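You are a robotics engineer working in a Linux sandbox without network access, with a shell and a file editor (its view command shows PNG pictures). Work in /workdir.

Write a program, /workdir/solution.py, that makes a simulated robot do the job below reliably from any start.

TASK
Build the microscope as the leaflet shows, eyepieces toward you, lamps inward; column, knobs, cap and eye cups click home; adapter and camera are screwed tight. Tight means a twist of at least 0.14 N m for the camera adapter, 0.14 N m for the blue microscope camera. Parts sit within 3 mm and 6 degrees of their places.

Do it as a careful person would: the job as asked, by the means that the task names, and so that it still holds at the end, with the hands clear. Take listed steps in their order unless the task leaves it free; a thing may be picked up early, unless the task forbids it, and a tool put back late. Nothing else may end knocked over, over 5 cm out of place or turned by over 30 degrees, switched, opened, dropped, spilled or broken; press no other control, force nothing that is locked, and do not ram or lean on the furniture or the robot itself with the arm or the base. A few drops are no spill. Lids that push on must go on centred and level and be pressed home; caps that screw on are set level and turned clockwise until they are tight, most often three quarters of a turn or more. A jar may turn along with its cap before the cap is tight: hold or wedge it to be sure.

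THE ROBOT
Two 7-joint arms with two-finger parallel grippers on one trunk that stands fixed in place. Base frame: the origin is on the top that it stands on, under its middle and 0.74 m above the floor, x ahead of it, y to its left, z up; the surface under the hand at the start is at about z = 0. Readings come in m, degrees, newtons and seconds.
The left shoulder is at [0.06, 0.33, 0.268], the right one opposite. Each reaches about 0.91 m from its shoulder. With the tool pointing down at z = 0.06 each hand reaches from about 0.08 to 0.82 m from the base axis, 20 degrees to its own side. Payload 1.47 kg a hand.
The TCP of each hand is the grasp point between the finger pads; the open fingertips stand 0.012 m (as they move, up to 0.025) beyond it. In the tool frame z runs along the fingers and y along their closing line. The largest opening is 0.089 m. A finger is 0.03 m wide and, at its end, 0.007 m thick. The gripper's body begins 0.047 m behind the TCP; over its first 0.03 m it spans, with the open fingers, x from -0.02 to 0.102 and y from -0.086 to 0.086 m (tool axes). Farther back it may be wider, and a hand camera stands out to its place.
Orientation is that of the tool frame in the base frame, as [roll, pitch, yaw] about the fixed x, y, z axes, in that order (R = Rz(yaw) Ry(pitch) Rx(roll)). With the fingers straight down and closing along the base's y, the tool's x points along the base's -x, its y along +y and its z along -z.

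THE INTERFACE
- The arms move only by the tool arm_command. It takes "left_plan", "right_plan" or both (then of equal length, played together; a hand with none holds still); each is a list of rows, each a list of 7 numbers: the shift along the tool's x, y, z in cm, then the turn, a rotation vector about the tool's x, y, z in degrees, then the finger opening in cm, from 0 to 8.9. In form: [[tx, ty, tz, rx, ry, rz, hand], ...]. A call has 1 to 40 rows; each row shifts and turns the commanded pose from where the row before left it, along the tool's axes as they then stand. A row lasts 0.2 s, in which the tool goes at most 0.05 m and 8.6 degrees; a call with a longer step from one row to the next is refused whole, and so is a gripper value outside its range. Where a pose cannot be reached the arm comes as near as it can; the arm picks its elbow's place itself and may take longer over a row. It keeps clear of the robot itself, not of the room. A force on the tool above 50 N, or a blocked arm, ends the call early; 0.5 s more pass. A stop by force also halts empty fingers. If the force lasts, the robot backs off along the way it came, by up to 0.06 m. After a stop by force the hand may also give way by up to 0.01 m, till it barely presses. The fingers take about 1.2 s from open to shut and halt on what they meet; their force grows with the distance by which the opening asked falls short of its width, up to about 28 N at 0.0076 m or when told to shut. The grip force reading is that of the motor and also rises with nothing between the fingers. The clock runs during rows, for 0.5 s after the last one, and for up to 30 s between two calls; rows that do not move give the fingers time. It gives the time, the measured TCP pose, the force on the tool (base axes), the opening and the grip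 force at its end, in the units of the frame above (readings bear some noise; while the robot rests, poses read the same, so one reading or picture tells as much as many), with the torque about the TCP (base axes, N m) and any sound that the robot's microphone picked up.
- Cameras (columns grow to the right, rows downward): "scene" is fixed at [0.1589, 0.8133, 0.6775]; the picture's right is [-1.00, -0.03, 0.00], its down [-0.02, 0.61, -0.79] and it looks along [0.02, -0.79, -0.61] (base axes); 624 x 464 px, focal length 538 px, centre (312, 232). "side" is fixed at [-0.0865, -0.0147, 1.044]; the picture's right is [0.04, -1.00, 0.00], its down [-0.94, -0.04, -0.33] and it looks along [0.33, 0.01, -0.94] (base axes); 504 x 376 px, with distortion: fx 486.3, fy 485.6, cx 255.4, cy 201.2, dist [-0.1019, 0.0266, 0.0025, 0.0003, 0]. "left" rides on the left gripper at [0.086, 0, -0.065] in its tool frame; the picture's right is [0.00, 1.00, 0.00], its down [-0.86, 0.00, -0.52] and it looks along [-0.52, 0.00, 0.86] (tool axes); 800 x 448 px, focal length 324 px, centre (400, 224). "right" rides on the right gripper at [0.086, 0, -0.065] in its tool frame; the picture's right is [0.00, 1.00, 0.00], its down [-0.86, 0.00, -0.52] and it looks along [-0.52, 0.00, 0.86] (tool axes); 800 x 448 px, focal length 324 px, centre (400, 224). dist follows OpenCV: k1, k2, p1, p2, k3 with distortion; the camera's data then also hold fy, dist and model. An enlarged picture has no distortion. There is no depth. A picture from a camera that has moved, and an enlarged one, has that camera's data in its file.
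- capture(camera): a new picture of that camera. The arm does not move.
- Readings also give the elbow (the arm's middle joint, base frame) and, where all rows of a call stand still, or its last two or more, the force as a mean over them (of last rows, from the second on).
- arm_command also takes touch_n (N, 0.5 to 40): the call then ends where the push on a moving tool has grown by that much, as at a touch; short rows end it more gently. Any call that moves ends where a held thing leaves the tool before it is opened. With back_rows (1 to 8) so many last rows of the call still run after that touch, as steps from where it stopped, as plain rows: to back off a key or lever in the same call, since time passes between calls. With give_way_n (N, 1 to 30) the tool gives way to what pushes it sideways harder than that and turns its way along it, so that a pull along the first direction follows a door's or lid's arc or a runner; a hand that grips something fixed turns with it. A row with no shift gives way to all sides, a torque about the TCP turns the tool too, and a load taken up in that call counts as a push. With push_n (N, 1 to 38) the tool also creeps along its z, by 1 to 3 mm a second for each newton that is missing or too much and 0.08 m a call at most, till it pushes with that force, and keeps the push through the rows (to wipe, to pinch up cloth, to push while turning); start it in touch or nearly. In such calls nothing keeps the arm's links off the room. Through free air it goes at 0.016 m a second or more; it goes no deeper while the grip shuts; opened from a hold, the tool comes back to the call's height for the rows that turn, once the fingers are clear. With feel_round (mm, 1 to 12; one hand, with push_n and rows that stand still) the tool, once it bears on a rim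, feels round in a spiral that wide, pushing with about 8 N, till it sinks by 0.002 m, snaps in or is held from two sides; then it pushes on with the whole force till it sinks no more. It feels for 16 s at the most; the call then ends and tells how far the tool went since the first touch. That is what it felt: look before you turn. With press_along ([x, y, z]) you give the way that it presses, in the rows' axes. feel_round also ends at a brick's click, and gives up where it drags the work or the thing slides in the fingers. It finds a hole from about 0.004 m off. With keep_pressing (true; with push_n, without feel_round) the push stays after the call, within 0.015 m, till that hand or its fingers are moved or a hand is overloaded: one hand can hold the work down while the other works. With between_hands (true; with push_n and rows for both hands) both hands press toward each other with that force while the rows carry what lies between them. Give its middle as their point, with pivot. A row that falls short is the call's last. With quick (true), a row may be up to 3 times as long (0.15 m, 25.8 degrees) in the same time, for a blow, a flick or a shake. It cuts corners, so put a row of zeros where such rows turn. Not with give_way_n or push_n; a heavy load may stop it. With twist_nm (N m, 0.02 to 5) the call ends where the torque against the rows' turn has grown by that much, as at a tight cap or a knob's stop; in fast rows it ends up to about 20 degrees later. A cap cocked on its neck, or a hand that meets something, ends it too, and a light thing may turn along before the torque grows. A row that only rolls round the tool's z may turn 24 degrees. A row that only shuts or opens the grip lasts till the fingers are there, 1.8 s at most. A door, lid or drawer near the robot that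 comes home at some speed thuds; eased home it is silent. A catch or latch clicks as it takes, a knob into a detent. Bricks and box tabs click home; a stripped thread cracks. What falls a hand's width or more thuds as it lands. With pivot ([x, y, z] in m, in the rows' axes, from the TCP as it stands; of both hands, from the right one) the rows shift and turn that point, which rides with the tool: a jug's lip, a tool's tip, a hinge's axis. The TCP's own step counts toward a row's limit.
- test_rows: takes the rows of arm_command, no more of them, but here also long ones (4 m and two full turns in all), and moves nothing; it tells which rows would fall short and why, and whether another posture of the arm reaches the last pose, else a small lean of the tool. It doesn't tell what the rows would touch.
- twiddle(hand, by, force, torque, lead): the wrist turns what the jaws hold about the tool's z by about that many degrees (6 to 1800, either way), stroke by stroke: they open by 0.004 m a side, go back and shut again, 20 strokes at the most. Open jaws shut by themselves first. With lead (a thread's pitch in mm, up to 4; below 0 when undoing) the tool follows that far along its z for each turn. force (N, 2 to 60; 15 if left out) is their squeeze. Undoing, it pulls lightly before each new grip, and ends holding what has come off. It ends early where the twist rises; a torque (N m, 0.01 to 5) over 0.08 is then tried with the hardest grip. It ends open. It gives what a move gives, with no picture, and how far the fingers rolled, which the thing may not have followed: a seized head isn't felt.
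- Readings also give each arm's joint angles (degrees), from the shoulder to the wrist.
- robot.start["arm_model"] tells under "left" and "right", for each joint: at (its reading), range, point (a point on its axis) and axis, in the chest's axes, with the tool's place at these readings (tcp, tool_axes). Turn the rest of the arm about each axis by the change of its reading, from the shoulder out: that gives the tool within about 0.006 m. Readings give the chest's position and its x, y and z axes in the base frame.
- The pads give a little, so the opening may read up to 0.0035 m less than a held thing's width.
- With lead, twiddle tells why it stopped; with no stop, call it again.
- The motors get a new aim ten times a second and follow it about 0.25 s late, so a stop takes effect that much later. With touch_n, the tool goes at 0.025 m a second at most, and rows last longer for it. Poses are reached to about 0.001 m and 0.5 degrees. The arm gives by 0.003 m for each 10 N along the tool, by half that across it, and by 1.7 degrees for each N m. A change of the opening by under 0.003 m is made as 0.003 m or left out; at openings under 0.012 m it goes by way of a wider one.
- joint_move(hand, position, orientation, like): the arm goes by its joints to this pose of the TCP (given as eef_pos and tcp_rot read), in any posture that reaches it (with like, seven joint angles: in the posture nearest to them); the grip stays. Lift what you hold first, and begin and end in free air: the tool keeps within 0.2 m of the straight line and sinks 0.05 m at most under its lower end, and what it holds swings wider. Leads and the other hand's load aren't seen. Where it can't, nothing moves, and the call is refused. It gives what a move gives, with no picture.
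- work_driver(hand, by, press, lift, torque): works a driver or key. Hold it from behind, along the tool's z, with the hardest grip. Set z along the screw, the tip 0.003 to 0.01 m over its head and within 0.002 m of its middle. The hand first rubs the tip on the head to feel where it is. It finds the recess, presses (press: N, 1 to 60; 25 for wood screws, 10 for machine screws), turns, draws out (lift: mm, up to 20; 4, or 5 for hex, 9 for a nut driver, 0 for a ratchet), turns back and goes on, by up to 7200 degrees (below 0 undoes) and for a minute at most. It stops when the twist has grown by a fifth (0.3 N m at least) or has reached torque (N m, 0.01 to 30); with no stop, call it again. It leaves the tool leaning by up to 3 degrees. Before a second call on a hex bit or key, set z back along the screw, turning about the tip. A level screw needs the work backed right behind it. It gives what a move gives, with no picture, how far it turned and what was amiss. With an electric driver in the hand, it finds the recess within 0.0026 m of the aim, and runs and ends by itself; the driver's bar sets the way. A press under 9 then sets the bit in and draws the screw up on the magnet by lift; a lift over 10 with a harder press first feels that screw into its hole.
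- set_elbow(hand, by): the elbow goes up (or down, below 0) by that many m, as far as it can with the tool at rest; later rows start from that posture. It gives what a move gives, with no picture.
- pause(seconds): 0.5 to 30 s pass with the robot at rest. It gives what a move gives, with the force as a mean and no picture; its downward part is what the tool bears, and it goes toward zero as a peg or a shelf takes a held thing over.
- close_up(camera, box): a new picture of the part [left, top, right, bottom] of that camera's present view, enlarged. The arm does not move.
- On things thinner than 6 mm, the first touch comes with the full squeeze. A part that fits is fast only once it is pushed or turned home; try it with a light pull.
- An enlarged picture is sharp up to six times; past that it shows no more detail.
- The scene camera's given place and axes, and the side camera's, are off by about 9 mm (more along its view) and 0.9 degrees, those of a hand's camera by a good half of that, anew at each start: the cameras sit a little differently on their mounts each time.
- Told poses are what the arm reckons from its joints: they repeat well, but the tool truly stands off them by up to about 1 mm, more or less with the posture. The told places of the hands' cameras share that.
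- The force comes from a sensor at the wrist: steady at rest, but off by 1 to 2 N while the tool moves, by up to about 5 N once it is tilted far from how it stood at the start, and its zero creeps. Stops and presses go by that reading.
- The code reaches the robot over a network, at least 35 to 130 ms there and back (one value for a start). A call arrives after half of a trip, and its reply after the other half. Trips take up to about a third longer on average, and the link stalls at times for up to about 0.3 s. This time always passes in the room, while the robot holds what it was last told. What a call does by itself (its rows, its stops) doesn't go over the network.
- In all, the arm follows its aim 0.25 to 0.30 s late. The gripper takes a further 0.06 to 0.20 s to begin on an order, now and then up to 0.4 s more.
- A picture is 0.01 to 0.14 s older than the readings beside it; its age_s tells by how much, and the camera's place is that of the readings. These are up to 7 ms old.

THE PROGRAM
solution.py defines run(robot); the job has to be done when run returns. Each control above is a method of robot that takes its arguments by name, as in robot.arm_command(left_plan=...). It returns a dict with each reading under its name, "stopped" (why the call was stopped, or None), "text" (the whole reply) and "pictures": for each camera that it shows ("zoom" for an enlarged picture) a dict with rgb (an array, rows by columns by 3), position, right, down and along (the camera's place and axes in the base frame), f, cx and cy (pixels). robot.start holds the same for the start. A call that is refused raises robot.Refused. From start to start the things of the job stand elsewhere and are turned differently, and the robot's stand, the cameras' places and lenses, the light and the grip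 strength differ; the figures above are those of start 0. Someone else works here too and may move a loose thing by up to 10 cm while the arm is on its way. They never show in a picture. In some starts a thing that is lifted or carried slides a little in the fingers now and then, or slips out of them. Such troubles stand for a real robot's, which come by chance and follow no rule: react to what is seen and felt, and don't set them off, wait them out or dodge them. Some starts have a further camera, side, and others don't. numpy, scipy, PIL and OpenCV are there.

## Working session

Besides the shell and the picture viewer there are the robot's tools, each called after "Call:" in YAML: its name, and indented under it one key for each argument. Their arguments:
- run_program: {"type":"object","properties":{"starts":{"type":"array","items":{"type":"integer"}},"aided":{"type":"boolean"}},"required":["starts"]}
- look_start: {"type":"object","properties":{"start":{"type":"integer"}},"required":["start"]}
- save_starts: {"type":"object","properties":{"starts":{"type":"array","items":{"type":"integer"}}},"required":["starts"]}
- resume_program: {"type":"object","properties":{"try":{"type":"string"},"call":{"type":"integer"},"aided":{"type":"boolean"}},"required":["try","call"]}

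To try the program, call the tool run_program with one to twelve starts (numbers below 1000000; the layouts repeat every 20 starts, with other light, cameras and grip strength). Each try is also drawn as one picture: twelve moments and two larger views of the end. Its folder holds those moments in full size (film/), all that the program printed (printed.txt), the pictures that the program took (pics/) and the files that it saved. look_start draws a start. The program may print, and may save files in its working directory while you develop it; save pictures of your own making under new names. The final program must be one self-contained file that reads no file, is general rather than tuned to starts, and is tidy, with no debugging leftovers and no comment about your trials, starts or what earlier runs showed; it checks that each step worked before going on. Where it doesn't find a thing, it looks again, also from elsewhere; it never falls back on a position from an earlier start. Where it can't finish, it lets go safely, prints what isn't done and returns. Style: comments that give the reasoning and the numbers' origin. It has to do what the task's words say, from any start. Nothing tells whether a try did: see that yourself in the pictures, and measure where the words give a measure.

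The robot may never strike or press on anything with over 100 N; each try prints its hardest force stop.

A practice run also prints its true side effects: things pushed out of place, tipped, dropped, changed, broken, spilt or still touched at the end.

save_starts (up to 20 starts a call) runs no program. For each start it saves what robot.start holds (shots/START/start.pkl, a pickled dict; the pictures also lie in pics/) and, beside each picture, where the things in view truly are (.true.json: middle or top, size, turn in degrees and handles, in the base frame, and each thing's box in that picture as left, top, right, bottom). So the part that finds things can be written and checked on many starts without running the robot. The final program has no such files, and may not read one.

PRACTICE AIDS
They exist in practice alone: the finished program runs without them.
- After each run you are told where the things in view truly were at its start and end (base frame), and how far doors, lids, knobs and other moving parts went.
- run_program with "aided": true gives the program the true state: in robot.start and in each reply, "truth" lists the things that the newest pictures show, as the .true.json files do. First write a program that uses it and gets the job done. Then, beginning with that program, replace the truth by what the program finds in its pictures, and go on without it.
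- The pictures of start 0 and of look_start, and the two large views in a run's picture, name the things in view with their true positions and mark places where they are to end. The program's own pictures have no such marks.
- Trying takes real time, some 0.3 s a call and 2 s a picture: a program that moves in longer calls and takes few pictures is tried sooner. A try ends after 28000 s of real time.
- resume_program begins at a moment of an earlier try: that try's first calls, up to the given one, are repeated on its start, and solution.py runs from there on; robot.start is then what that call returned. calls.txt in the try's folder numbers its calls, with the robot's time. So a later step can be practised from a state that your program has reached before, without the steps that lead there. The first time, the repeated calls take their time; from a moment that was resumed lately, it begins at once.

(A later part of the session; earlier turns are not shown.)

```bash
cd /workdir; head -330 src/p8*.py
```

```text
# ----------------------------------------------------------------------------------------
# The job.
# ----------------------------------------------------------------------------------------

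RESTS, CLICKS, SCREWS, WAITS = range(4)   # how a part is made fast; a knob waits for its fellow


class Seat:
    """Where a part belongs: `at` in the frame of what it's `on`. It goes in by `depth`."""

    def __init__(self, name, kind, on, at, depth, finish=RESTS):
        self.name, self.kind, self.on, self.at, self.depth, self.finish = name, kind, on, at, depth, finish
        # The optics hang far out in front of the column, and a few newtons more unclick it.
        self.steadied = kind in (OBJECTIVE, HEAD, ADAPTER, CAMERA, EYEPIECE, CUP)


SIDES = (("left", 1), ("right", -1))
STEPS = [
    Seat("stage plate", PLATE, "base", shift(), 4),
    *[Seat(f"{side} clip", CLIP, "base", shift(38, 34 * y, 1) @ turn(z=35 * y), 9) for side, y in SIDES[::-1]],
    Seat("column", COLUMN, "base", shift(113), 26, CLICKS),
    Seat("spacer", SPACER, "column", shift(z=26), 152),
    Seat("focus arm", ARM, "column", shift(z=68), 110),
    *[Seat(f"{side} knob", KNOB, "focus arm", shift(-30, 27.5 * y, 22) @ turn(z=90 * y), 9.5, WAITS)
      for side, y in SIDES],
    Seat("column cap", CAP, "column", shift(z=170), 8, CLICKS),
    *[Seat(f"{side} lamp", LAMP, "base", shift(-6, 68 * y) @ turn(z=90 * y), 18) for side, y in SIDES],
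    Seat("objective", OBJECTIVE, "focus arm", shift(-113, 0, 2), 40),
    Seat("head", HEAD, "objective", shift(z=30), 22),
    Seat("camera adapter", ADAPTER, "head", PORT, 6, SCREWS),
    Seat("camera", CAMERA, "camera adapter", shift(z=26), 6, SCREWS),
    *[Seat(f"{side} eyepiece", EYEPIECE, "head", TUBES[side] @ shift(z=-21), 21) for side, _ in SIDES],
    *[Seat(f"{side} eye cup", CUP, f"{side} eyepiece", shift(z=42), 7, CLICKS) for side, _ in SIDES],
]
SEATS = {seat.name: seat for seat in STEPS}

# Spots on the head's sides: pushed on a flank it swings with the focus arm, on a tube's cheek it turns.
FLANKS = {side: (0, 27.8 * y, 48) for side, y in SIDES}
CHEEKS = {side: apply(TUBES[side], (0, 15.4 * y, -7)) for side, y in SIDES}

SPARE = 14     # the fingers open this much wider than what they take
TIGHT = 0.2    # N m: the task's 0.14, and three times the noise of the torque reading
TRIES = 8
NO_ROOM = 50   # the cost of a grasp that would hit something
HEMMED_IN = 8  # that of one with 1.5 mm of room
GONE = "isn't to be seen in its place"


@functools.lru_cache
def hand_points(width):
    """Points on the fingers, open and shut on this width, and on the rest of the hand."""
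    return np.vstack([fingers(width + SPARE).skin(5), fingers(width).skin(5)]), palm(width + SPARE).skin(10)


def column_grasp(hand):
    """The tool in the column's frame: from the hand's own side and nearly level, between the focus
    arm and the cap, with the camera underneath and out of the other hand's way."""
    side = hand.chain.side
    return shift(0, -5 * side, 143) @ facing_down(90 * side) @ turn(y=-75) @ shift(z=-fingertip(20))


class Job(Bench):
    def __init__(self, robot):
        super().__init__(robot)
        self.built = {"base": self.base}
        self.busy = self.hands[0]   # the other hand is parked, or steadies the column
        self.barred = []            # hands and grasps that led nowhere in this step
        self.postures = {}          # those that have been worked out
        self.doubts = []            # what couldn't be made sure of
        self.unheard = 0            # clicks that were given up on

    def home(self, seat):
        """The pose of a seat, as its parent was last seen."""
        return self.built[seat.on].pose @ seat.at

    def seated(self, seat):
        return self.home(seat) @ turn(y=-seat.kind.sags)

    def square_up(self):
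        """Notes each built part as its seat holds it. That tells its depth and its tilt better than
        a picture does, and leaves it 2 mm of play at most."""
        self.place(self.base, shift(*self.base.pose[:2, 3], BASE.stand) @ turn(z=heading(self.base.pose)))
        for seat in STEPS[:len(self.built) - 1]:
            part, kind = self.built[seat.name], seat.kind
            error, middle = inv(self.seated(seat)) @ part.pose, kind.model.middle
            aside = np.clip(apply(error, middle) - middle, -2, 2) * (1 - kind.way)
            yaw = wrap(heading(error), kind.repeat) if kind.repeat else 0
            self.place(part, self.seated(seat) @ shift(*(middle + aside)) @ turn(z=yaw) @ shift(*-middle))

    # --- Choosing a grasp ---

    def kept_free(self, seat):
        """The room that either hand needs to steady the column during this step."""
        return [(model, self.built["column"].pose @ column_grasp(hand))
                for hand in self.hands for model in (fingers(20), palm(20)) if seat.steadied]

    def crowding(self, part, pose, grasp, up, beside=()):
        """The cost of how little room a grasp has, with the part in this pose and a little way up."""
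        tool, (tips, back) = pose @ grasp.tool, hand_points(grasp.width)
        tips, back = apply(tool, tips), apply(tool, back)
        room = back[:, 2].min() - TRAY
        if room < 0 or tips[:, 2].min() < TRAY + 0.5:
            return NO_ROOM
        room = min(room, clearance(back, [(part.kind.model, pose)]))
        for rise in (0, 40):
            if room >= 0:
                room = clearance(np.vstack([tips, back]) + rise * up, [*self.bodies(part), *beside], min(room, 10))
        return max(0, (10 - room) / 3) ** 2 + NO_ROOM * (room < 0)

    def choose(self, parts, grasps, ends, outward, seat=None):
        """Which of these parts to take, with which hand and grasp, and to which of these poses,
        which are come to from outward: the choice with most room at both ends, the easiest
        postures and the least change of hands."""
        crowded, options, best = {}, [], (NO_ROOM,)
        beside = self.kept_free(seat) if seat else []

        def once(known, label, tool, work, *arguments):
            key = label, *np.round(tool[:3].ravel(), 1)
            if key not in known:
                known[key] = work(*arguments)
            return known[key]

        def posture(hand, tool, approach):
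            return once(self.postures, (hand, *approach), tool, hand.chain.posture, [shift(*approach) @ tool, tool])

        for part, grasp in itertools.product(parts, grasps):
            first, crowding = part.pose @ grasp.tool, self.crowding(part, part.pose, grasp, part.up)
            for end in ends if crowding < NO_ROOM else ():
                last = end @ grasp.tool
                slant = sum((max(0, 135 - lean(tool)) / 15) ** 2 for tool in (first, last))
                cost = grasp.cost + crowding + slant + 0.3 * (wrap(heading(first) - heading(last)) / 180) ** 2
                options.append((cost, part, grasp, end, first, last))

        for cost, part, grasp, end, first, last in sorted(options, key=lambda option: option[0]):
            if cost < best[0]:
                cost += once(crowded, grasp.width, last, self.crowding, part, end, grasp, outward / norm(outward), beside)
            for hand in self.hands if cost < best[0] else ():
                taking = posture(hand, first, 100 * part.up)
                setting = taking and posture(hand, last, outward)
                if setting:
                    across = max(0, -hand.chain.side * first[1, 3]) / 120   # the other arm may be in the way
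                    total = (cost + taking[0] + setting[0] + across ** 2 + 0.5 * (hand is not self.busy)
                             + 3 * bool(beside and hand.steadying)
                             + 10 * self.barred.count((hand, grasp.tool.tobytes())))
                    if seat and seat.finish == SCREWS:   # the first stroke should be a long one
                        total += 8 * (1 - hand.chain.stroke(setting[1][-1]) / 350) ** 2
                    if total < best[0]:
                        best = total, part, hand, grasp, end
        if best[0] >= NO_ROOM:
            raise NoRoom("there's no room to take it or to set it in")
        return best[1:]

    # --- Taking a part ---

    def sees(self, part, shots):
        """Measures a part that the hand is coming to. Unless it stands flat it may lean a little."""
        if part.fallen:
            spread = (3, 3, 2, 5, 5, 5)
        else:
            spread = (3, 3, 0.7, *[0.7 if part.kind.holder or part.seat else 0.05] * 2, 4)
        return self.measure(part, shots, shift(*part.pose[:3, 3]), spread)

    def come_over(self, hand, part, grasp, opening, steadied=False):
        """Brings the hand over a part and looks at it. Gives the shot, if the part is still there."""
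        other, self.busy = self.other(hand), hand
        hand.withdraw()
        if steadied:
            self.steady(other)
        elif not (other.steadying and self.on_own_side(hand, part.pose)):
            self.park(other)
        hand.grip(opening)
        self.travel(hand, shift(*(70 * part.up)) @ part.pose @ grasp.tool, part.pose @ grasp.tool)
        hand.way_out = [hand.pose]
        shot = hand.look(apply(part.pose, part.kind.model.skin(10)))
        return shot if self.sees(part, [shot]) else None

    def on_own_side(self, hand, pose):
        return hand.chain.side * (pose[1, 3] - self.base.pose[1, 3]) > 100

    def pick(self, hand, part, grasp):
        """Grasps a part and lifts it free. It's looked at from above and again between the fingers,
        since someone may have moved it meanwhile."""
        far = self.come_over(hand, part, grasp, grasp.width + SPARE)
        if far:
            tool = part.pose @ grasp.tool
            stopped = hand.move(shift(*(55 * part.up)) @ tool, tool, stride=5, touch_n=6)
            near = hand.look(apply(part.pose, part.kind.model.skin(10)))
        if not (far and self.sees(part, [near]) and self.sees(part, [far, near])):
            part.lose(part.pose)
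            raise Failure("it isn't where it was seen")
        self.barred.append((hand, grasp.tool.tobytes()))
        if stopped:
            raise Failure("the hand met something on its way down")
        if norm((inv(hand.pose) @ part.pose @ grasp.tool)[:3, 3]) > 1.2:
            hand.reach(part.pose @ grasp.tool, stride=2)

        hand.grip(part.kind.squeezed)
        if not -5 < hand.width - grasp.width < 3:
            width = hand.width
            hand.grip(grasp.width + SPARE)
            part.lose(part.pose)
            raise Failure(f"the fingers closed to {width:.0f} mm instead of {grasp.width:.0f}")
        # The pads centre it and square it, but leave it as it is along their faces.
        hand.hold = twist(untwist(inv(hand.pose) @ part.pose @ grasp.tool) * (1, 0, 1, 0, 1, 0)) @ inv(grasp.tool)
        if part.seat:
            way, length = part.pose[:3, :3] @ part.kind.way, part.seat.depth
        else:
            way, length = UP, part.kind.sunk * (not part.fallen)
            part.source = part.pose
        seat, part.pose, part.seat, hand.part, hand.slipped = part.seat, None, None, part, False
        if hand.nudge(way, [4] * (int(length / 4) + 2), touch_n=25):
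            self.let_go(hand, seat)
            raise Failure("it doesn't come away")
        hand.way_out = []

    def take(self, seat):
        """Takes a part for this seat, once it's found, stands upright and has room round it."""
        kind = seat.kind
        parts = [thing for thing in self.things if thing.kind is kind and thing.parent is None]
        for part in parts:
            if part.pose is None:
                self.find_again(part)
            for _ in range(4):
                if part.fallen:
                    self.set_up(part)
            if part.fallen:
                raise Failure("it can't be stood up")
            if not (part.seat or kind.holder) and self.least_crowding(part, part.pose) > HEMMED_IN:
                self.shove(part)
        parts = [part for part in parts if part.seat is seat] or parts   # one that sits wrong is in the way
        home = self.home(seat) @ shift(*(kind.way * (kind.drops + 1)))
        outward = home[:3, :3] @ (kind.way * (seat.depth + 20) + 70 * UP)
        part, hand, grasp, end = self.choose(parts, kind.grasps, [home @ spin for spin in kind.turns], outward, seat)
        part.turned, part.chances = inv(home) @ end, 2
        self.pick(hand, part, grasp)

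    # --- Parts that have fallen, or are hemmed in ---

    def free_places(self, part, tilt):
        """Poses with this tilt in which a part can be put down. There's sure to be tray where it was
        laid out itself, and where those were that have been built in; the most open spots serve."""
        if part.kind is CLIP and not tilt:   # it stands only in its holder
            return [part.laid @ turn(z=yaw) for yaw in range(0, 360, 45)]
        skin, others = part.kind.model.skin(8), self.bodies(part)
        spots = [np.r_[apply(thing.laid, thing.kind.model.middle)[:2], 0] for thing in self.things
                 if (thing is part or thing.parent) and not thing.kind.holder]
        spots = spots or [np.r_[part.laid[:2, 3], 0]]
        spots.sort(key=lambda spot: -clearance([spot + 20 * UP], others, 120) + norm(spot - part.laid[:3, 3]) / 20)
        poses = [shift(*spot) @ turn(z=yaw) @ rest for spot in spots[:3] for yaw in range(0, 360, 45)
                 for rest in part.kind.rests(TRAY, [tilt], 90)]
        return [pose for pose in poses if clearance(apply(pose, skin), others) > 5]

    def set_up(self, part):
        """Stands a fallen part up. Where the hand can't tip it so far at one go, it's laid on its side
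        in a place from where it can; and where it can't be taken at all, it's dragged into the open."""
        lies, upright = part.pose, self.free_places(part, 0)
        if part.kind is KNOB:   # it's round about a level axis
            upright = [end @ spin for end in upright for spin in KNOB.spins[::2]]

        def move(start, ends):
            part.pose = start
            try:
                return self.choose([part], part.grasps, ends, 45 * UP)
            except NoRoom:
                return None
            finally:
                part.pose = lies

        choice = move(lies, upright)
        for pose in self.free_places(part, 90) if self.least_crowding(part, lies) < NO_ROOM else ():
            if not choice:
                choice = move(lies, [pose @ spin for spin in part.kind.spins])
                choice = choice and move(pose, upright) and choice
        if choice:
            self.lay(*choice)
        else:
            self.shove(part)

    def lay(self, part, hand, grasp, end):
        part.chances = 0
        self.pick(hand, part, grasp)
        part.source = end
        self.put_back(hand)

    def least_crowding(self, part, pose, grasps=None):
        return min([NO_ROOM] + [self.crowding(part, pose, grasp, UP) for grasp in grasps or part.grasps])

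    def shove(self, part):
        """Drags a part to where there's room round it, with shut fingertips on its top."""
        skin, others = apply(part.pose, part.kind.model.skin(5)), self.bodies(part)
        gap, holds = min(1, clearance(skin, others) - 2), part.grasps[::len(part.grasps) // 40 + 1]

        def cost(way):
            if min(clearance(skin + share * way, others) for share in np.linspace(0.2, 1, 5)) < gap:
                return np.inf
            end = shift(*way) @ part.pose   # where it was laid out there is tray under it
            return self.least_crowding(part, end, holds) + (norm(way) + norm(end[:3, 3] - part.laid[:3, 3])) / 40

        way = min((length * turn(z=yaw)[:3, 0] for length in (15, 30, 45, 60) for yaw in ANY_WAY), key=cost)
        top = skin[skin[:, 2] > skin[:, 2].max() - 1].mean(0)
        presses = [Grasp(inv(part.pose) @ shift(*top) @ facing_down(yaw), 0, 0) for yaw in ANY_WAY]
        _, hand, grasp, _ = self.choose([part], presses, [shift(*way) @ part.pose], 70 * UP)
        if not self.come_over(hand, part, grasp, 0):
            part.lose(part.pose)
            raise Failure("it isn't where it was seen")
        self.touch_down(hand, part, grasp)
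        hand.way_out = [shift(*(way + 70 * UP)) @ hand.pose]
        hand.move(shift(*way) @ hand.pose, stride=3, push_n=5)
        part.pose = shift(*way) @ part.pose
        hand.withdraw()

    def touch_down(self, hand, part, grasp):
        hand.reach(shift(*(10 * part.up)) @ part.pose @ grasp.tool, stride=5, touch_n=6)
        hand.move(shift(*(-4 * part.up)) @ part.pose @ grasp.tool, stride=1, touch_n=3)

    # --- Setting it in ---

    def check_hold(self, hand, shot=None):
        """Measures how the part lies between the pads, where it can only slide and swing.
        Gives the share of its edges that were met."""
        model = hand.part.kind.model
        shot = shot or hand.look(apply(hand.pose @ hand.hold, model.skin(10)))
        best, met = refine(model, shot.tool @ hand.hold, [shot], shot.tool, (0.4, 0.3, 0.4, 0.2, 0.5, 0.2),
                           reaches=(2, 1, 0.5, 0.5))
        for swung, slid in itertools.product((0, 10, -10), (0, 4, 8, 12)):
            if met > 0.85:
                break
            guess = shift(z=-slid) @ shot.tool @ turn(y=swung) @ hand.hold
```

```bash
cd /workdir; tail -n +331 src/p8*.py
```

```text
            found, found_met = refine(model, guess, [shot], shot.tool, (2, 0.3, 3, 0.3, 6, 0.3))
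            if found_met > met + 0.1:
                best, met = found, found_met
        hand.hold = inv(shot.tool) @ best
        return met

    def let_go(self, hand, seat=None):
        """Opens the fingers and backs away from what they held."""
        part, hand.part = hand.part, None
        part.pose, part.seat = hand.pose @ hand.hold, seat
        hand.grip(hand.width + SPARE - 2 + (3 if part.kind.squeezed else 0))
        hand.way_out = [shift(*(part.up * max(70, part.seat.depth if part.seat else 0))) @ hand.pose]

    def steady(self, hand):
        """Takes hold of the column and leans on it. Its click comes undone at about 1.7 N m, and the optics'
        weight makes up to 1.3 of that. Drawing it back by 10 N bears as much; pushing down keeps the base put."""
        column = self.built["column"]
        if not hand.steadying:
            self.other(hand).withdraw()
            hand.withdraw()
            hand.grip(40)
            tool = column.pose @ column_grasp(hand)
            self.travel(hand, tool @ shift(z=-55), tool)
            hand.way_out = [hand.pose]
            shot = hand.look(points_round(apply(column.pose, (0, 0, 143)), 35))
            seen, met = refine(COLUMN.model, column.pose, [shot], column.pose, (2, *[0.1] * 5), self.bodies(column))
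            hand.reach((seen if met > SURE else column.pose) @ shift(1) @ column_grasp(hand), stride=5, touch_n=4)
            hand.idle = hand.force
            hand.grip(0)
            if abs(hand.width - 20) > 4:
                hand.grip(40)
                raise Failure("the fingers missed the column")
            hand.steadying = True
        load = 10 * column.pose[:3, 0] - 13 * UP
        hand.bear(load, hand.idle, 0.22)
        # Unless the robot is told to keep it up, the push is let off whenever the other hand is stopped.
        hand.press_on(load / norm(load), norm(load) - hand.idle @ load / norm(load), keep_pressing=True)

    def sees_parent(self, seat, shots):
        """Measures what the seat is on."""
        parent = self.built[seat.on]
        mouth = self.home(seat) @ shift(*(seat.kind.way * seat.depth))
        return self.measure(parent, shots, shift(*mouth[:3, 3]), (3, 3, 0.7, 0.1, 0.1, 1))

    def put(self, hand, seat):
        """Carries the part to its seat, sets it in, makes it fast and lets go of it."""
        part, kind = hand.part, seat.kind

        def tool(out, up=0):
            return self.home(seat) @ part.turned @ shift(*(kind.way * out + up * UP)) @ inv(hand.hold)

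        def about_mouth():
            return apply(self.home(seat), points_round(kind.way * seat.depth, 40))

        other = self.other(hand)
        if not other.steadying:
            self.park(other)
        # The steep view from far tells where the seat is, and the slanted one from near how high.
        above = tool(seat.depth + 20, 70)
        view = self.viewpoint(hand, self.built[seat.on], above, about_mouth().mean(0), self.kept_free(seat))
        self.travel(hand, view, above, tool(0))
        if seat.steadied:
            self.steady(other)
        shots = [hand.look(about_mouth())]
        if not self.sees_parent(seat, shots):
            self.find_stand()
            raise Failure(f"the {seat.on} isn't where it was")
        hand.reach(tool(seat.depth + 20, 65))
        hand.way_out = [hand.pose]
        hand.reach(tool(seat.depth + 20, 40), tool(seat.depth + 18), stride=5, touch_n=6)
        shots.append(hand.look([*about_mouth(), *apply(hand.pose @ hand.hold, kind.model.skin(10))]))
        self.sees_parent(seat, shots)
        self.check_hold(hand, shots[-1])
        hand.reach(tool(seat.depth + 11), stride=3, touch_n=5)
        hand.way_out.insert(0, hand.pose)
        if kind.squeezed:   # rubber settles between the pads, so it's measured once more
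            self.check_hold(hand)
        way = self.home(seat)[:3, :3] @ kind.way
        hand.creep(tool(seat.depth + 2), way)

        if seat.finish == SCREWS:
            self.screw(hand, way)
        else:
            self.slide_in(hand, shift(*(way * kind.drops)) @ self.home(seat), way, seat.depth - kind.drops, kind.slack)
        if seat.finish == CLICKS and not kind.squeezed:   # a soft part would slide up between the pads
            self.push(hand, -way, kind.clicks_at, 1)
        self.let_go(hand, seat)
        part.parent, self.built[seat.name] = self.built[seat.on], part
        self.square_up()
        hand.withdraw()

    def slide_in(self, hand, home, way, depth, slack):
        """Lowers the part till it bears. Where that is on the mouth's rim, it's tried a little to
        each side, and then the robot feels round, which rocks the stand more. The arm follows a
        quarter of a second late, so it creeps wherever a touch is to be expected."""
        def short():
            return ((hand.pose @ hand.hold)[:3, 3] - home[:3, 3]) @ way

        def lower(touch):
            out, rows = short(), []
            while out > -6:
                rows.append(4 if 9 < out < depth - 4 else 1)
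                out -= rows[-1]
            hand.nudge(-way, rows, touch_n=touch)

        gentle, start = hand.part.kind.gentle, hand.pose
        lower(gentle)
        for angle in (0, 180, 60, 240, 120, 300):
            if short() < max(slack, depth - 4):
                break
            aside = turn(*(way * angle))[:3, :3] @ np.cross(way, home[:3, 1])
            hand.nudge(way, [2] * 2)
            hand.creep(shift(*(1.3 * aside - 0.5 * way)) @ start, way, 2)
            lower(gentle)
        for touch in (gentle + 1, gentle + 3):
            if short() > max(slack, depth - 4):
                hand.press_on(-way, gentle, feel_round=4)
            if short() > slack:
                lower(touch)
        if short() > slack:
            raise Failure(f"it sticks {short():.0f} mm short of home")

    def put_back(self, hand):
        """Sets the part down on the tray, or in its holder there."""
        part = hand.part
        sunk = part.kind.sunk * (norm(part.source[:3, 3] - part.laid[:3, 3]) < 5)

        def tool(up):
            return shift(z=up) @ part.source @ inv(hand.hold)

        if not self.on_own_side(hand, part.source):
            self.park(self.other(hand))
        self.travel(hand, tool(sunk + 40), tool(0))
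        hand.way_out = [hand.pose]
        self.check_hold(hand)
        hand.move(tool(sunk + 11), stride=4, touch_n=6)
        hand.creep(tool(sunk + 2), UP)
        with contextlib.suppress(Failure):   # wherever it has come to bear, it's looked at before it's taken again
            self.slide_in(hand, part.source, UP, sunk, 3)
        self.let_go(hand)
        part.pose = part.kind.righted(part.source)
        hand.withdraw()

    # --- Making it fast ---

    def unclicked(self):
        """How many of the joints that click have not been heard to, or have been heard to come undone."""
        finishes = [SEATS[name].finish for name in self.built if name in SEATS]
        due = finishes.count(CLICKS) + 2 * (finishes.count(WAITS) == 2)
        return due - self.link.sounds.count("snap") + self.link.sounds.count("pop") - self.unheard

    def push(self, hand, way, forces, coming=0):
        """Presses harder and harder till something clicks, unless all is clicked already, with
        so many clicks coming besides. After each stop the hand eases off by itself."""
        snaps = self.link.sounds.count("snap")
        for force in forces:
            if self.unclicked() + coming > 0 and self.link.sounds.count("snap") == snaps:
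                hand.nudge(way, [1] * int(4 + 0.7 * force), touch_n=force)   # arm and stand give 0.6 mm a newton

    def press(self, seat):
        """Presses a part that sits in its seat home, with the fingertips."""
        part = self.built[seat.name]
        _, hand, grasp, _ = self.choose([part], seat.kind.presses, [part.pose], 70 * part.up, seat)
        if not self.come_over(hand, part, grasp, grasp.width, seat.steadied):
            self.find_stand()
            self.look_for_stray(seat)
            raise Failure(f"the {seat.name} {GONE}")
        self.touch_down(hand, part, grasp)
        # A tube stands off the head's axis, so a push along it would turn the head; this one aims inward.
        inward = self.base.pose[:3, 1] * apply(inv(self.base.pose), part.pose[:3, 3])[1] / -300
        self.push(hand, inward - part.up, [force + 4 for force in seat.kind.clicks_at])
        hand.withdraw()
        self.square_up()

    def press_knobs(self):
        """Presses both knobs home at once. Pressed from one side, the base would slide away, so
        each hand's shut fingers lean on one knob's face and the two pushes are kept alike."""
        knobs = [self.built[f"{hand.name} knob"] for hand in self.hands]
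        ways = [-knob.pose[:3, 0] for knob in knobs]

        def tool(knob, out, up=0):
            return (knob.pose @ shift(17.5 + out, 0, up) @ facing_down() @ turn(y=-30)
                    @ shift(PAD, 0, -fingertip(0)))

        def advance(*steps):
            self.link.call("arm_command", **{
                f"{hand.name}_plan": hand.rows([np.r_[hand.pose[:3, :3].T @ way * length, 0, 0, 0] for length in lengths])
                for hand, way, lengths in zip(self.hands, ways, steps)})

        for hand, knob in sorted(zip(self.hands, knobs), key=lambda pair: pair[0] is not self.busy):
            hand.grip(0)
            self.travel(hand, tool(knob, 50, 40), tool(knob, 0))
            hand.way_out = [tool(knob, 35)]
        for hand, knob, way in zip(self.hands, knobs, ways):
            hand.reach(tool(knob, 8))
            hand.nudge(way, [1] * 14, touch_n=2)
        for _ in range(30):
            pushes = np.array([-hand.force @ way for hand, way in zip(self.hands, ways)])
            if self.unclicked() <= 0 or pushes.max() > 32:
                break
            advance(*[(step, 0, 0) for step in 0.8 + np.clip(0.15 * (pushes[::-1] - pushes), -0.8, 0.8)])
        advance(*[[-2] * 10] * 2)
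        for hand in self.hands:
            hand.withdraw()

    def secure(self, seat):
        """Presses what may not be clicked till all is. That is this step's part, unless something
        was last heard to come undone: that is most likely the column."""
        top = SEATS["column cap" if "column cap" in self.built else "column"]
        own = [seat] if seat.finish in (CLICKS, WAITS) else []
        for suspect in own * (self.link.sounds[-1:] != ["pop"]) + [top, *own, top, SEATS["right knob"]]:
            if self.unclicked() > 0 and suspect.name in self.built:
                self.press_knobs() if suspect.finish == WAITS else self.press(suspect)
        if self.unclicked() > 0:
            self.doubts.append(f"a click is missing since the {seat.name}")
        self.unheard += self.unclicked()

    def screw(self, hand, way):
        """Sets the part on its thread and turns it, stroke by stroke, till it's tight. The least
        offset from the thread's axis would rock the stand, so the part finds the thread by itself,
        between loosened fingers, and the wrist gives way while it turns."""
        def roll(step, count, **options):
            return hand.send([(0, 0, 0, 0, 0, step)] * int(count), **options)

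        def take_hold():
            hand.grip(0)
            if hand.width < width - 5:
                hand.part.lose(hand.pose)
                hand.part = None
                hand.grip(width + SPARE)
                raise Failure("it's gone from its thread")

        def tighten():
            """The head sits loose in the objective, and turns along at 0.009 N m for each newton that it
            bears; it weighs 5 N. The thread is 22 mm behind its axis, so a push to the left holds it, too."""
            hand.bear(3 * self.base.pose[:3, 1] - 14 * way, idle_force, 0.45)
            for _ in range(12):
                roll(1, 2)
                twist_now = hand.reading("moment") @ way - idle_twist
                if twist_now > TIGHT:
                    break
            hand.bear(np.zeros(3), idle_force, 0.45)
            return twist_now > TIGHT

        width = hand.width
        hand.grip(width + 4)
        hand.nudge(-way, [1] * 4)
        idle_force, idle_twist, height = hand.force, hand.reading("moment") @ way, hand.pose[2, 3]
        take_hold()
        turned, caught = 0, False
        for _ in range(12):
            if hand.chain.stroke(hand.joints) < 70:
                if not caught and not hand.nudge(way, [0.5] * 12, touch_n=2):
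                    raise Failure("it doesn't catch its thread")
                caught = True
                back, pose = 90 * int((hand.chain.stroke(-hand.joints) - 10) / 90), hand.pose
                hand.grip(1.3 * width + 8)   # clear of a square's corners
                roll(-22.5, back / 22.5)
                hand.reach(shift(z=height - turned / 360 - pose[2, 3]) @ pose @ turn(z=-back))   # 1 mm a turn
                take_hold()
            ahead = hand.chain.stroke(hand.joints)
            # Running down takes about 0.04 N m; then the twist rises by 0.015 N m a degree.
            stopped = roll(4, (ahead - 40) / 4, push_n=2, give_way_n=1.5, twist_nm=0.08)
            turned += ahead - hand.chain.stroke(hand.joints)
            if stopped and tighten():
                if turned > 250:
                    return
                roll(-6, turned / 6 + 5)
                raise Failure("it jams at the start of its thread")
        self.doubts.append(f"the {hand.part.kind.name} doesn't get tight")

    # --- Checking, and trying again ---

    def misfit(self, seat, shots):
        """What these shots show to be wrong with a part in its seat. The limits are the task's
        3 mm and 6 degrees, less what a measurement may be off."""
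        part = self.built[seat.name]
        pose = part.pose
        self.sees_parent(seat, shots)
        part.pose = pose
        if not self.measure(part, shots, pose, (1, 1, 1, 0.7, 0.7, 3)):
            return GONE
        error = inv(self.seated(seat)) @ part.pose
        off = norm(apply(error, seat.kind.model.middle) - seat.kind.model.middle)
        if seat.kind in (CLIP, LAMP) and abs(heading(error)) > 3.5:
            return f"is turned by {heading(error):.0f} degrees"
        if off > (2.6 if seat.finish == RESTS else 5) or lean(error) > 4:
            return f"sits {off:.1f} mm and {lean(error):.0f} degrees off"
        return None

    def confirm(self, hand, seat):
        """Looks at the part now that the fingers are off it, and from the side too if it seems wrong."""
        part, start = self.built[seat.name], hand.pose
        around = apply(part.pose, points_round(part.kind.model.middle, part.kind.model.radius + 12))
        shots = [hand.look(around)]
        wrong = self.misfit(seat, shots)
        for aside in (50, -50) if wrong else ():
            pose = start @ shift(0, aside, -25)
            if hand.chain.posture([start, pose]) and self.room_at(hand, pose) > 15:
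                hand.reach(pose)
                return self.misfit(seat, shots + [hand.look(around)])
        return wrong

    def look_for_stray(self, seat):
        """If the last part that was built is found lying about, its step begins anew."""
        part, stray = self.built[seat.name], Thing(seat.kind)
        if seat is STEPS[len(self.built) - 2] and self.look_round(stray, part.pose):
            del self.built[seat.name]
            part.pose, part.seat, part.parent = stray.pose, None, None
            raise Failure("it has fallen out of its place")

    def astray(self):
        """How far the head is turned anticlockwise, and how far it stands to the left of the stage.
        It sits loose in the objective, and the focus arm has a degree of play on the column."""
        error = inv(self.base.pose) @ self.built["head"].pose
        return heading(error), error[1, 3]

    def look_at_head(self):
        """Measures the head against the base, in one picture from in front and above."""
        hand, head = self.busy, self.built["head"]
        poses = {yaw: self.base.pose @ shift(-10, 0, 340) @ facing_down(180 + yaw) for yaw in (0, 30, -30, 60, -60)}
        yaw = min(poses, key=lambda yaw: (hand.chain.posture([poses[yaw]]) or [np.inf])[0] + abs(yaw) / 30)
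        self.travel(hand, poses[yaw])
        shots = [hand.look([*apply(head.pose, HEAD.model.skin(20)), *apply(self.base.pose, points_round(UP, 80))])]
        self.measure(self.base, shots, self.base.pose, (1, 1, 0.3, 0.01, 0.01, 0.3))
        if not self.measure(head, shots, head.pose, (1.5, 1.5, 0.7, 0.1, 0.1, 3)):
            self.find_stand()

    def nudge_head(self, hand, spot, beyond):
        """Pushes with shut fingers on a spot on the head's side, till that is so far beyond where it belongs."""
        head, side, (turned, aside) = self.built["head"], hand.chain.side, self.astray()
        straight = head.pose @ shift(0, -aside) @ turn(z=-turned)
        tool = straight @ shift(*spot) @ facing_down(75 * side) @ turn(y=-78) @ shift(PAD, 0, -fingertip(0))
        tool = tool @ shift(z=clearance(apply(tool, fingers(0).skin(2)), [(HEAD.model, straight)]))
        sticks_out = max(0, side * apply(inv(straight) @ head.pose, spot)[1] - abs(spot[1]))
        self.busy = hand
        self.steady(self.other(hand))
        hand.grip(0)
        self.travel(hand, tool @ shift(z=-50 - sticks_out), tool)
        hand.way_out = [hand.pose]
        hand.reach(tool @ shift(z=-8 - sticks_out), stride=5, touch_n=3)
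        hand.move(tool @ shift(z=beyond), stride=1, touch_n=8)
        hand.withdraw()

    def straighten_head(self):
        """Screwing, and pushing into the tubes, may have turned the head or swung it aside.
        A push that falls short is made deeper the next time: the stand gives, too."""
        pushed = []
        for _ in range(6):
            self.look_at_head()
            turned, aside = self.astray()
            if abs(turned) > 3:
                hand, spots = self.hands[int(turned > 0)], CHEEKS
            elif abs(aside) > 2.2:
                hand, spots = self.hands[int(aside < 0)], FLANKS
            else:
                return
            pushed.append((hand, spots is CHEEKS))
            self.nudge_head(hand, spots[hand.name], pushed.count(pushed[-1]) * (1.5 if spots is CHEEKS else 0.7))
        self.doubts.append("the head may not stand straight")

    def find_stand(self):
        """Finds the base again, and with it all that is built on it."""
        self.fixtures.append(UNSEEN)
        try:
            shots = self.sweep(spots_round(self.base.pose), points_round(apply(self.base.pose, (20, 0, 60)), 130))
        finally:
            self.fixtures.pop()
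        if shots and not self.measure(self.base, shots, self.base.pose, (3, 3, 0.5, 0.01, 0.01, 2)):
            for pose in Overview(shots).find(BASE, []):
                self.place(self.base, pose)
        self.square_up()
        if "head" in self.built:
            self.measure(self.built["head"], shots, self.built["head"].pose, (2, 2, 1, 0.1, 0.1, 5))

    def recover(self, hand):
        """Brings a hand into free air and sees whether it still has its part. A part that keeps
        missing its seat is put back, to be taken in another way."""
        part, pose, slipped = hand.part, hand.pose, hand.slipped
        hand.slipped = False
        try:
            hand.withdraw()
            if part:
                hand.rest()
                # The fingers don't shut on rubber, so there only a look tells.
                if hand.width < 3 or part.kind.squeezed and self.check_hold(hand) < 0.5:
                    part.lose(pose)
                    hand.part = None
                    return
                part.chances -= not slipped
                if part.chances <= 0:
                    self.put_back(hand)
        except Failure as failure:
            print(f"While backing out: {failure}.")

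    def do(self, seat):
        """One step of the leaflet, tried again where it goes wrong."""
        self.barred.clear()
        retakes = 2
        for _ in range(TRIES):
            try:
                if seat.name not in self.built:
                    if not self.busy.part:
                        self.take(seat)
                    self.put(self.busy, seat)
                    wrong = self.confirm(self.busy, seat)
                    if wrong == GONE:
                        self.look_for_stray(seat)
                    elif wrong and seat.finish in (RESTS, WAITS) and retakes and self.unclicked() <= 0:
                        retakes -= 1
                        self.built.pop(seat.name).parent = None
                        raise Failure(f"it {wrong}")
                    if wrong and seat.finish in (RESTS, SCREWS):   # of the others the click tells
                        self.doubts.append(f"the {seat.name} {wrong}")
                    self.square_up()
                self.secure(seat)
                if seat.name in ("head", "camera", STEPS[-1].name):
                    self.straighten_head()
                if seat is STEPS[-1]:
                    self.other(self.busy).withdraw()
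                self.secure(seat)
                return
            except DeadEnd:
                raise
            except Failure as failure:
                print(f"The {seat.name}: {failure}.")
                for hand in (self.busy, self.other(self.busy)):
                    self.recover(hand)
        raise Failure(f"the {seat.name} couldn't be fitted in {TRIES} tries")

    def clear_hands(self):
        """Puts down what is still held, and takes both hands away."""
        for hand in (self.busy, self.other(self.busy)):
            try:
                if hand.part:
                    self.put_back(hand)
                self.park(hand)
            except Failure as failure:
                print(f"The {hand.name} hand stays where it is: {failure}.")


def run(robot):
    job = Job(robot)
    try:
        job.survey()
        for seat in STEPS:
            job.do(seat)
    except Failure as failure:
        print(f"Stopping: {failure}.")
    job.clear_hands()
    undone = [seat.name for seat in STEPS if seat.name not in job.built]
    print(f"Not done: {', '.join(undone)}." if undone else "All parts are fitted.")
    for doubt in job.doubts:
        print(f"Not sure: {doubt}.")
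```

```bash
cd /workdir; cat src/p2*.py
```

```text
# ----------------------------------------------------------------------------------------
# Shapes. One description of each thing serves to find it in pictures, to tell what it
# hides, and to keep the hand clear of it.
# ----------------------------------------------------------------------------------------

DARK, PALE, BLUE, GOLD, SHINY = range(5)   # a shiny thing has no colour of its own


def line(start, end, spacing):
    """Points along a line, short of its corners, each with the line's direction."""
    start, way = np.array(start, float), np.subtract(end, start)
    count = int(norm(way) / spacing) + 2
    share = 0.06 + 0.88 * (np.arange(count) + 0.5) / count
    return np.hstack([start + share[:, None] * way, np.tile(way / norm(way), (count, 1))])


def circle(radius, z, spacing):
    angle = np.linspace(0, 2 * np.pi, int(2 * np.pi * radius / spacing) + 6, endpoint=False)
    cos, sin, zero = np.cos(angle), np.sin(angle), np.zeros(len(angle))
    return np.c_[radius * cos, radius * sin, zero + z, -sin, cos, zero]


class Shape:
    """A piece of a thing, placed at `at` in the thing's frame. Without a tone it's only an
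    obstacle; with `edges` off it has edges too round or too buried to measure by."""
    solid, chamfer = True, 0.0

    def __init__(self, tone=None, at=np.eye(4), edges=True):
        self.tone, self.at, self.back = tone, at, inv(at)
        self.edges = edges and tone is not None


class Box(Shape):
    def __init__(self, x, y, z, *tone, corner=0.0, soft=0.0, **options):
        """Each size is (from, to), or one number for a width about zero. Its upright edges may be
        rounded by `corner`, and those round its top and bottom by `soft`."""
        super().__init__(*tone, **options)
        self.low, self.high = np.array([(-s / 2, s / 2) if np.isscalar(s) else s for s in (x, y, z)], float).T
        self.middle, self.soft = (self.low + self.high) / 2, soft
        # Its core is a prism with some facets to a corner. The box lies `soft` outside of that.
        facets = 3 if corner > soft else 0
        half = (self.high - self.low) / 2 - (corner, corner, soft)
        plan = np.array([half[:2] * signs + (corner - soft) * np.array([np.cos(angle), np.sin(angle)])
                         for quarter, signs in enumerate(((1, 1), (-1, 1), (-1, -1), (1, -1)))
                         for angle in np.pi / 2 * (quarter + np.linspace(0, 1, facets + 1))])
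        bottom, top = (self.middle + np.c_[plan, np.full(len(plan), z)] for z in (-half[2], half[2]))
        walls = np.cross(top - np.roll(top, 1, axis=0), (0, 0, 1))
        self.normals = np.vstack([walls / norm(walls)[:, None], (0, 0, -1), (0, 0, 1)])
        self.offsets = (self.normals * np.vstack([top, bottom[0], top[0]])).sum(1)
        self.lines = [edge for i in range(len(plan)) for edge in (   # ends, the two faces, and whether it's sharp
            (bottom[i - 1], bottom[i], i, -2, not soft), (top[i - 1], top[i], i, -1, not soft),
            (bottom[i], top[i], i, (i + 1) % len(plan), not corner))]

    def outline(self, eye, spacing):
        """Its sharp edges, and of the rounded ones those along which the view grazes it."""
        facing = self.normals @ eye > self.offsets
        lines = []
        for start, end, one, other, sharp in self.lines:
            if sharp or facing[one] != facing[other]:
                across = np.cross(end - start, eye - start)
                outward = self.soft * np.sign(across @ (start - self.middle)) * across / (norm(across) + 1e-9)
                lines.append(line(start + outward, end + outward, spacing))
        return np.vstack(lines or [np.zeros((0, 6))])

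    def skin(self, spacing):
        ticks = [np.linspace(a, b, int((b - a) / spacing) + 2) for a, b in zip(self.low, self.high)]
        grid = np.stack(np.meshgrid(*ticks), -1).reshape(-1, 3)
        return grid[((grid == self.low) | (grid == self.high)).any(1)]

    def crosses(self, eye, rays, inset):
        rates = rays @ self.normals.T
        shares = (self.offsets + 0.6 * self.soft - inset - self.normals @ eye) / np.where(rates == 0, 1e-9, rates)
        return np.where(rates < 0, shares, 0).max(1) < np.where(rates < 0, 1, shares).min(1)

    def distance(self, points):
        beyond = np.maximum(self.low - points, points - self.high)
        return norm(np.maximum(beyond, 0)) + np.minimum(beyond.max(1), 0)


class Round(Shape):
    def __init__(self, radius, z, *tone, bore=0.0, **options):
        """A cylinder about z, or a cone where radius is a pair. A bore is a hole in its top."""
        super().__init__(*tone, **options)
        self.radii, self.z = np.broadcast_to(np.array(radius, float), 2), np.array(z, float)
        self.bore, self.middle = bore, np.array([0, 0, np.mean(z)])

    def radius(self, z):
        return self.radii[0] + (self.radii[1] - self.radii[0]) * (z - self.z[0]) / (self.z[1] - self.z[0])

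    def outline(self, eye, spacing):
        lines = [circle(r, z, spacing) for r, z in zip(self.radii, self.z)]
        graze = self.radius(eye[2]) / max(norm(eye[:2]), 1e-9)
        if abs(graze) < 1:   # the two lines along which the view grazes the wall
            for angle in np.arctan2(eye[1], eye[0]) + np.array([1, -1]) * np.arccos(graze):
                ends = np.c_[self.radii * np.cos(angle), self.radii * np.sin(angle), self.z]
                lines.append(line(*ends, spacing))
        return np.vstack(lines)

    def skin(self, spacing):
        rings = [(self.radius(z), z) for z in np.linspace(*self.z, int(np.ptp(self.z) / spacing) + 2)]
        rings += [(r, z) for edge, z in zip(self.radii, self.z)
                  for r in np.arange(self.bore + spacing / 2, edge, spacing)]
        return np.vstack([circle(r, z, spacing)[:, :3] for r, z in rings])

    def crosses(self, eye, rays, inset):
        rays = np.where(np.abs(rays) < 1e-9, 1e-9, rays)
        a, b = (self.z[0] + inset - eye[2]) / rays[:, 2], (self.z[1] - inset - eye[2]) / rays[:, 2]
        enter, leave = np.clip(np.minimum(a, b), 0, 1), np.clip(np.maximum(a, b), 0, 1)
        nearest = np.clip(-(rays[:, :2] @ eye[:2]) / (rays[:, :2] ** 2).sum(1), enter, leave)
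        points = eye + np.stack([enter, nearest, leave])[..., None] * rays
        return (enter < leave) & (norm(points[..., :2]) < self.radius(points[..., 2]) - inset).any(0)

    def distance(self, points):
        z = points[:, 2]
        beyond = np.c_[norm(points[:, :2]) - self.radius(np.clip(z, *self.z)),
                       np.maximum(self.z[0] - z, z - self.z[1])]
        return norm(np.maximum(beyond, 0)) + np.minimum(beyond.max(1), 0)


class Rim(Shape):
    """An edge on a face, such as a hole's mouth: round (a radius) or square (two widths).
    Of a chamfered mouth it's the lower edge that stands out."""
    solid = False

    def __init__(self, size, z, chamfer=0.0, at=np.eye(4)):
        super().__init__(SHINY, at)
        self.size, self.z, self.chamfer = size, z, chamfer

    def outline(self, eye, spacing):
        if np.isscalar(self.size):
            return circle(self.size, self.z, spacing)
        corners = np.c_[np.array([(1, 1), (-1, 1), (-1, -1), (1, -1)]) * self.size / 2, np.full(4, self.z)]
        return np.vstack([line(corners[i - 1], corners[i], spacing) for i in range(4)])


class Stroke(Shape):
    """A single straight edge."""
    solid = False

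    def __init__(self, start, end):
        super().__init__(SHINY)
        self.ends = start, end

    def outline(self, eye, spacing):
        return line(*self.ends, spacing)


class Model:
    """Shapes that belong together. All points are given in the model's own frame."""

    def __init__(self, *shapes):
        self.shapes = shapes
        self.solids = [shape for shape in shapes if shape.solid]
        if self.solids:
            skin = self.skin(8)
            self.middle = (skin.min(0) + skin.max(0)) / 2
            self.radius = norm(skin - self.middle).max()

    def skin(self, spacing):
        """Points all over it, and one inside each of its shapes."""
        return np.vstack([apply(shape.at, [*shape.skin(spacing), shape.middle]) for shape in self.solids])

    def hides(self, eye, points, inset=0.25):
        """Which points it hides. The inset keeps its own edges in view; below zero it widens."""
        hidden = np.zeros(len(points), bool)
        for shape in self.solids:
            hidden |= shape.crosses(apply(shape.back, eye), (points - eye) @ shape.at[:3, :3], inset)
        return hidden

    def outline(self, eye, spacing):
        """The edges seen from eye: points, and their directions."""
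        edges = []
        for shape in self.shapes:
            if shape.edges:
                points, ways = np.hsplit(shape.outline(apply(shape.back, eye), spacing), 2)
                edges.append([apply(shape.at, points), apply(shape.at, points - (0, 0, shape.chamfer)),
                              ways @ shape.at[:3, :3].T])
        on_face, points, ways = map(np.vstack, zip(*edges))
        seen = ~self.hides(eye, on_face)
        return points[seen], ways[seen]

    def distance(self, points):
        return np.min([shape.distance(apply(shape.back, points)) for shape in self.solids], axis=0)


def clearance(points, bodies, least=20.0):
    """The least distance from these points to any of these (model, pose) pairs, up to `least`."""
    points = np.asarray(points)
    squares = np.einsum("ij,ij->i", points, points)
    for model, pose in bodies:
        middle = apply(pose, model.middle)
        near = points[squares - points @ (2 * middle) + middle @ middle < max(0, model.radius + least) ** 2]
        if len(near):
            least = min(least, model.distance((near - pose[:3, 3]) @ pose[:3, :3]).min())
    return least


# ----------------------------------------------------------------------------------------
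# The gripper, in the tool frame. Sizes are from the robot's data and from close-ups.
# ----------------------------------------------------------------------------------------

WIDE_OPEN = 88.9
PAD = 15.5   # half a finger's width
# The hand's camera as it is told: right along the tool's y, looking 31 degrees off its z.
MOUNT = shift(86.2, 0, -65) @ turn(y=-31.16) @ turn(z=90)


def tool_behind(picture):
    """The tool's pose, from where a hand camera's picture is told to have been taken."""
    camera = shift(*(1000 * np.array(picture["position"])))
    camera[:3, :3] = Rotation.from_matrix(np.c_[picture["right"], picture["down"], picture["along"]]).as_matrix()
    return camera @ inv(MOUNT)


def fingertip(opening):
    """How far the tips stand beyond the TCP. Each finger swings on a link 55 mm long, which
    stands 35.5 mm outward and 42 mm forward when the hand is wide open."""
    return 10.4 + np.sqrt(55 ** 2 - (35.465 - (WIDE_OPEN - opening) / 2) ** 2) - 42.04


def fingers(opening):
    tip, pad = fingertip(opening), opening / 2
    return Model(*[Box(2 * PAD, (pad, pad + thick), (tip - back, tip - front), at=turn(z=side))
                   for side in (0, 180) for thick, front, back in ((7, 0, 17), (14, 17, 50))])


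def palm(opening):
    """All of the hand that lies behind its fingers."""
    links = [Box(36, (max(opening / 2 - 5, 0), opening / 2 + 41), (-95, fingertip(opening) - 50), at=turn(z=side))
             for side in (0, 180)]
    return Model(*links,
                 Box(40, 110, (-77, -47)), Box(76, 110, (-200, -77)), Box((-56, -20), 44, (-125, -79)),
                 Box((66, 104), 44, (-95, -54)), Box((38, 80), 16, (-130, -80)))   # camera and its rod
```

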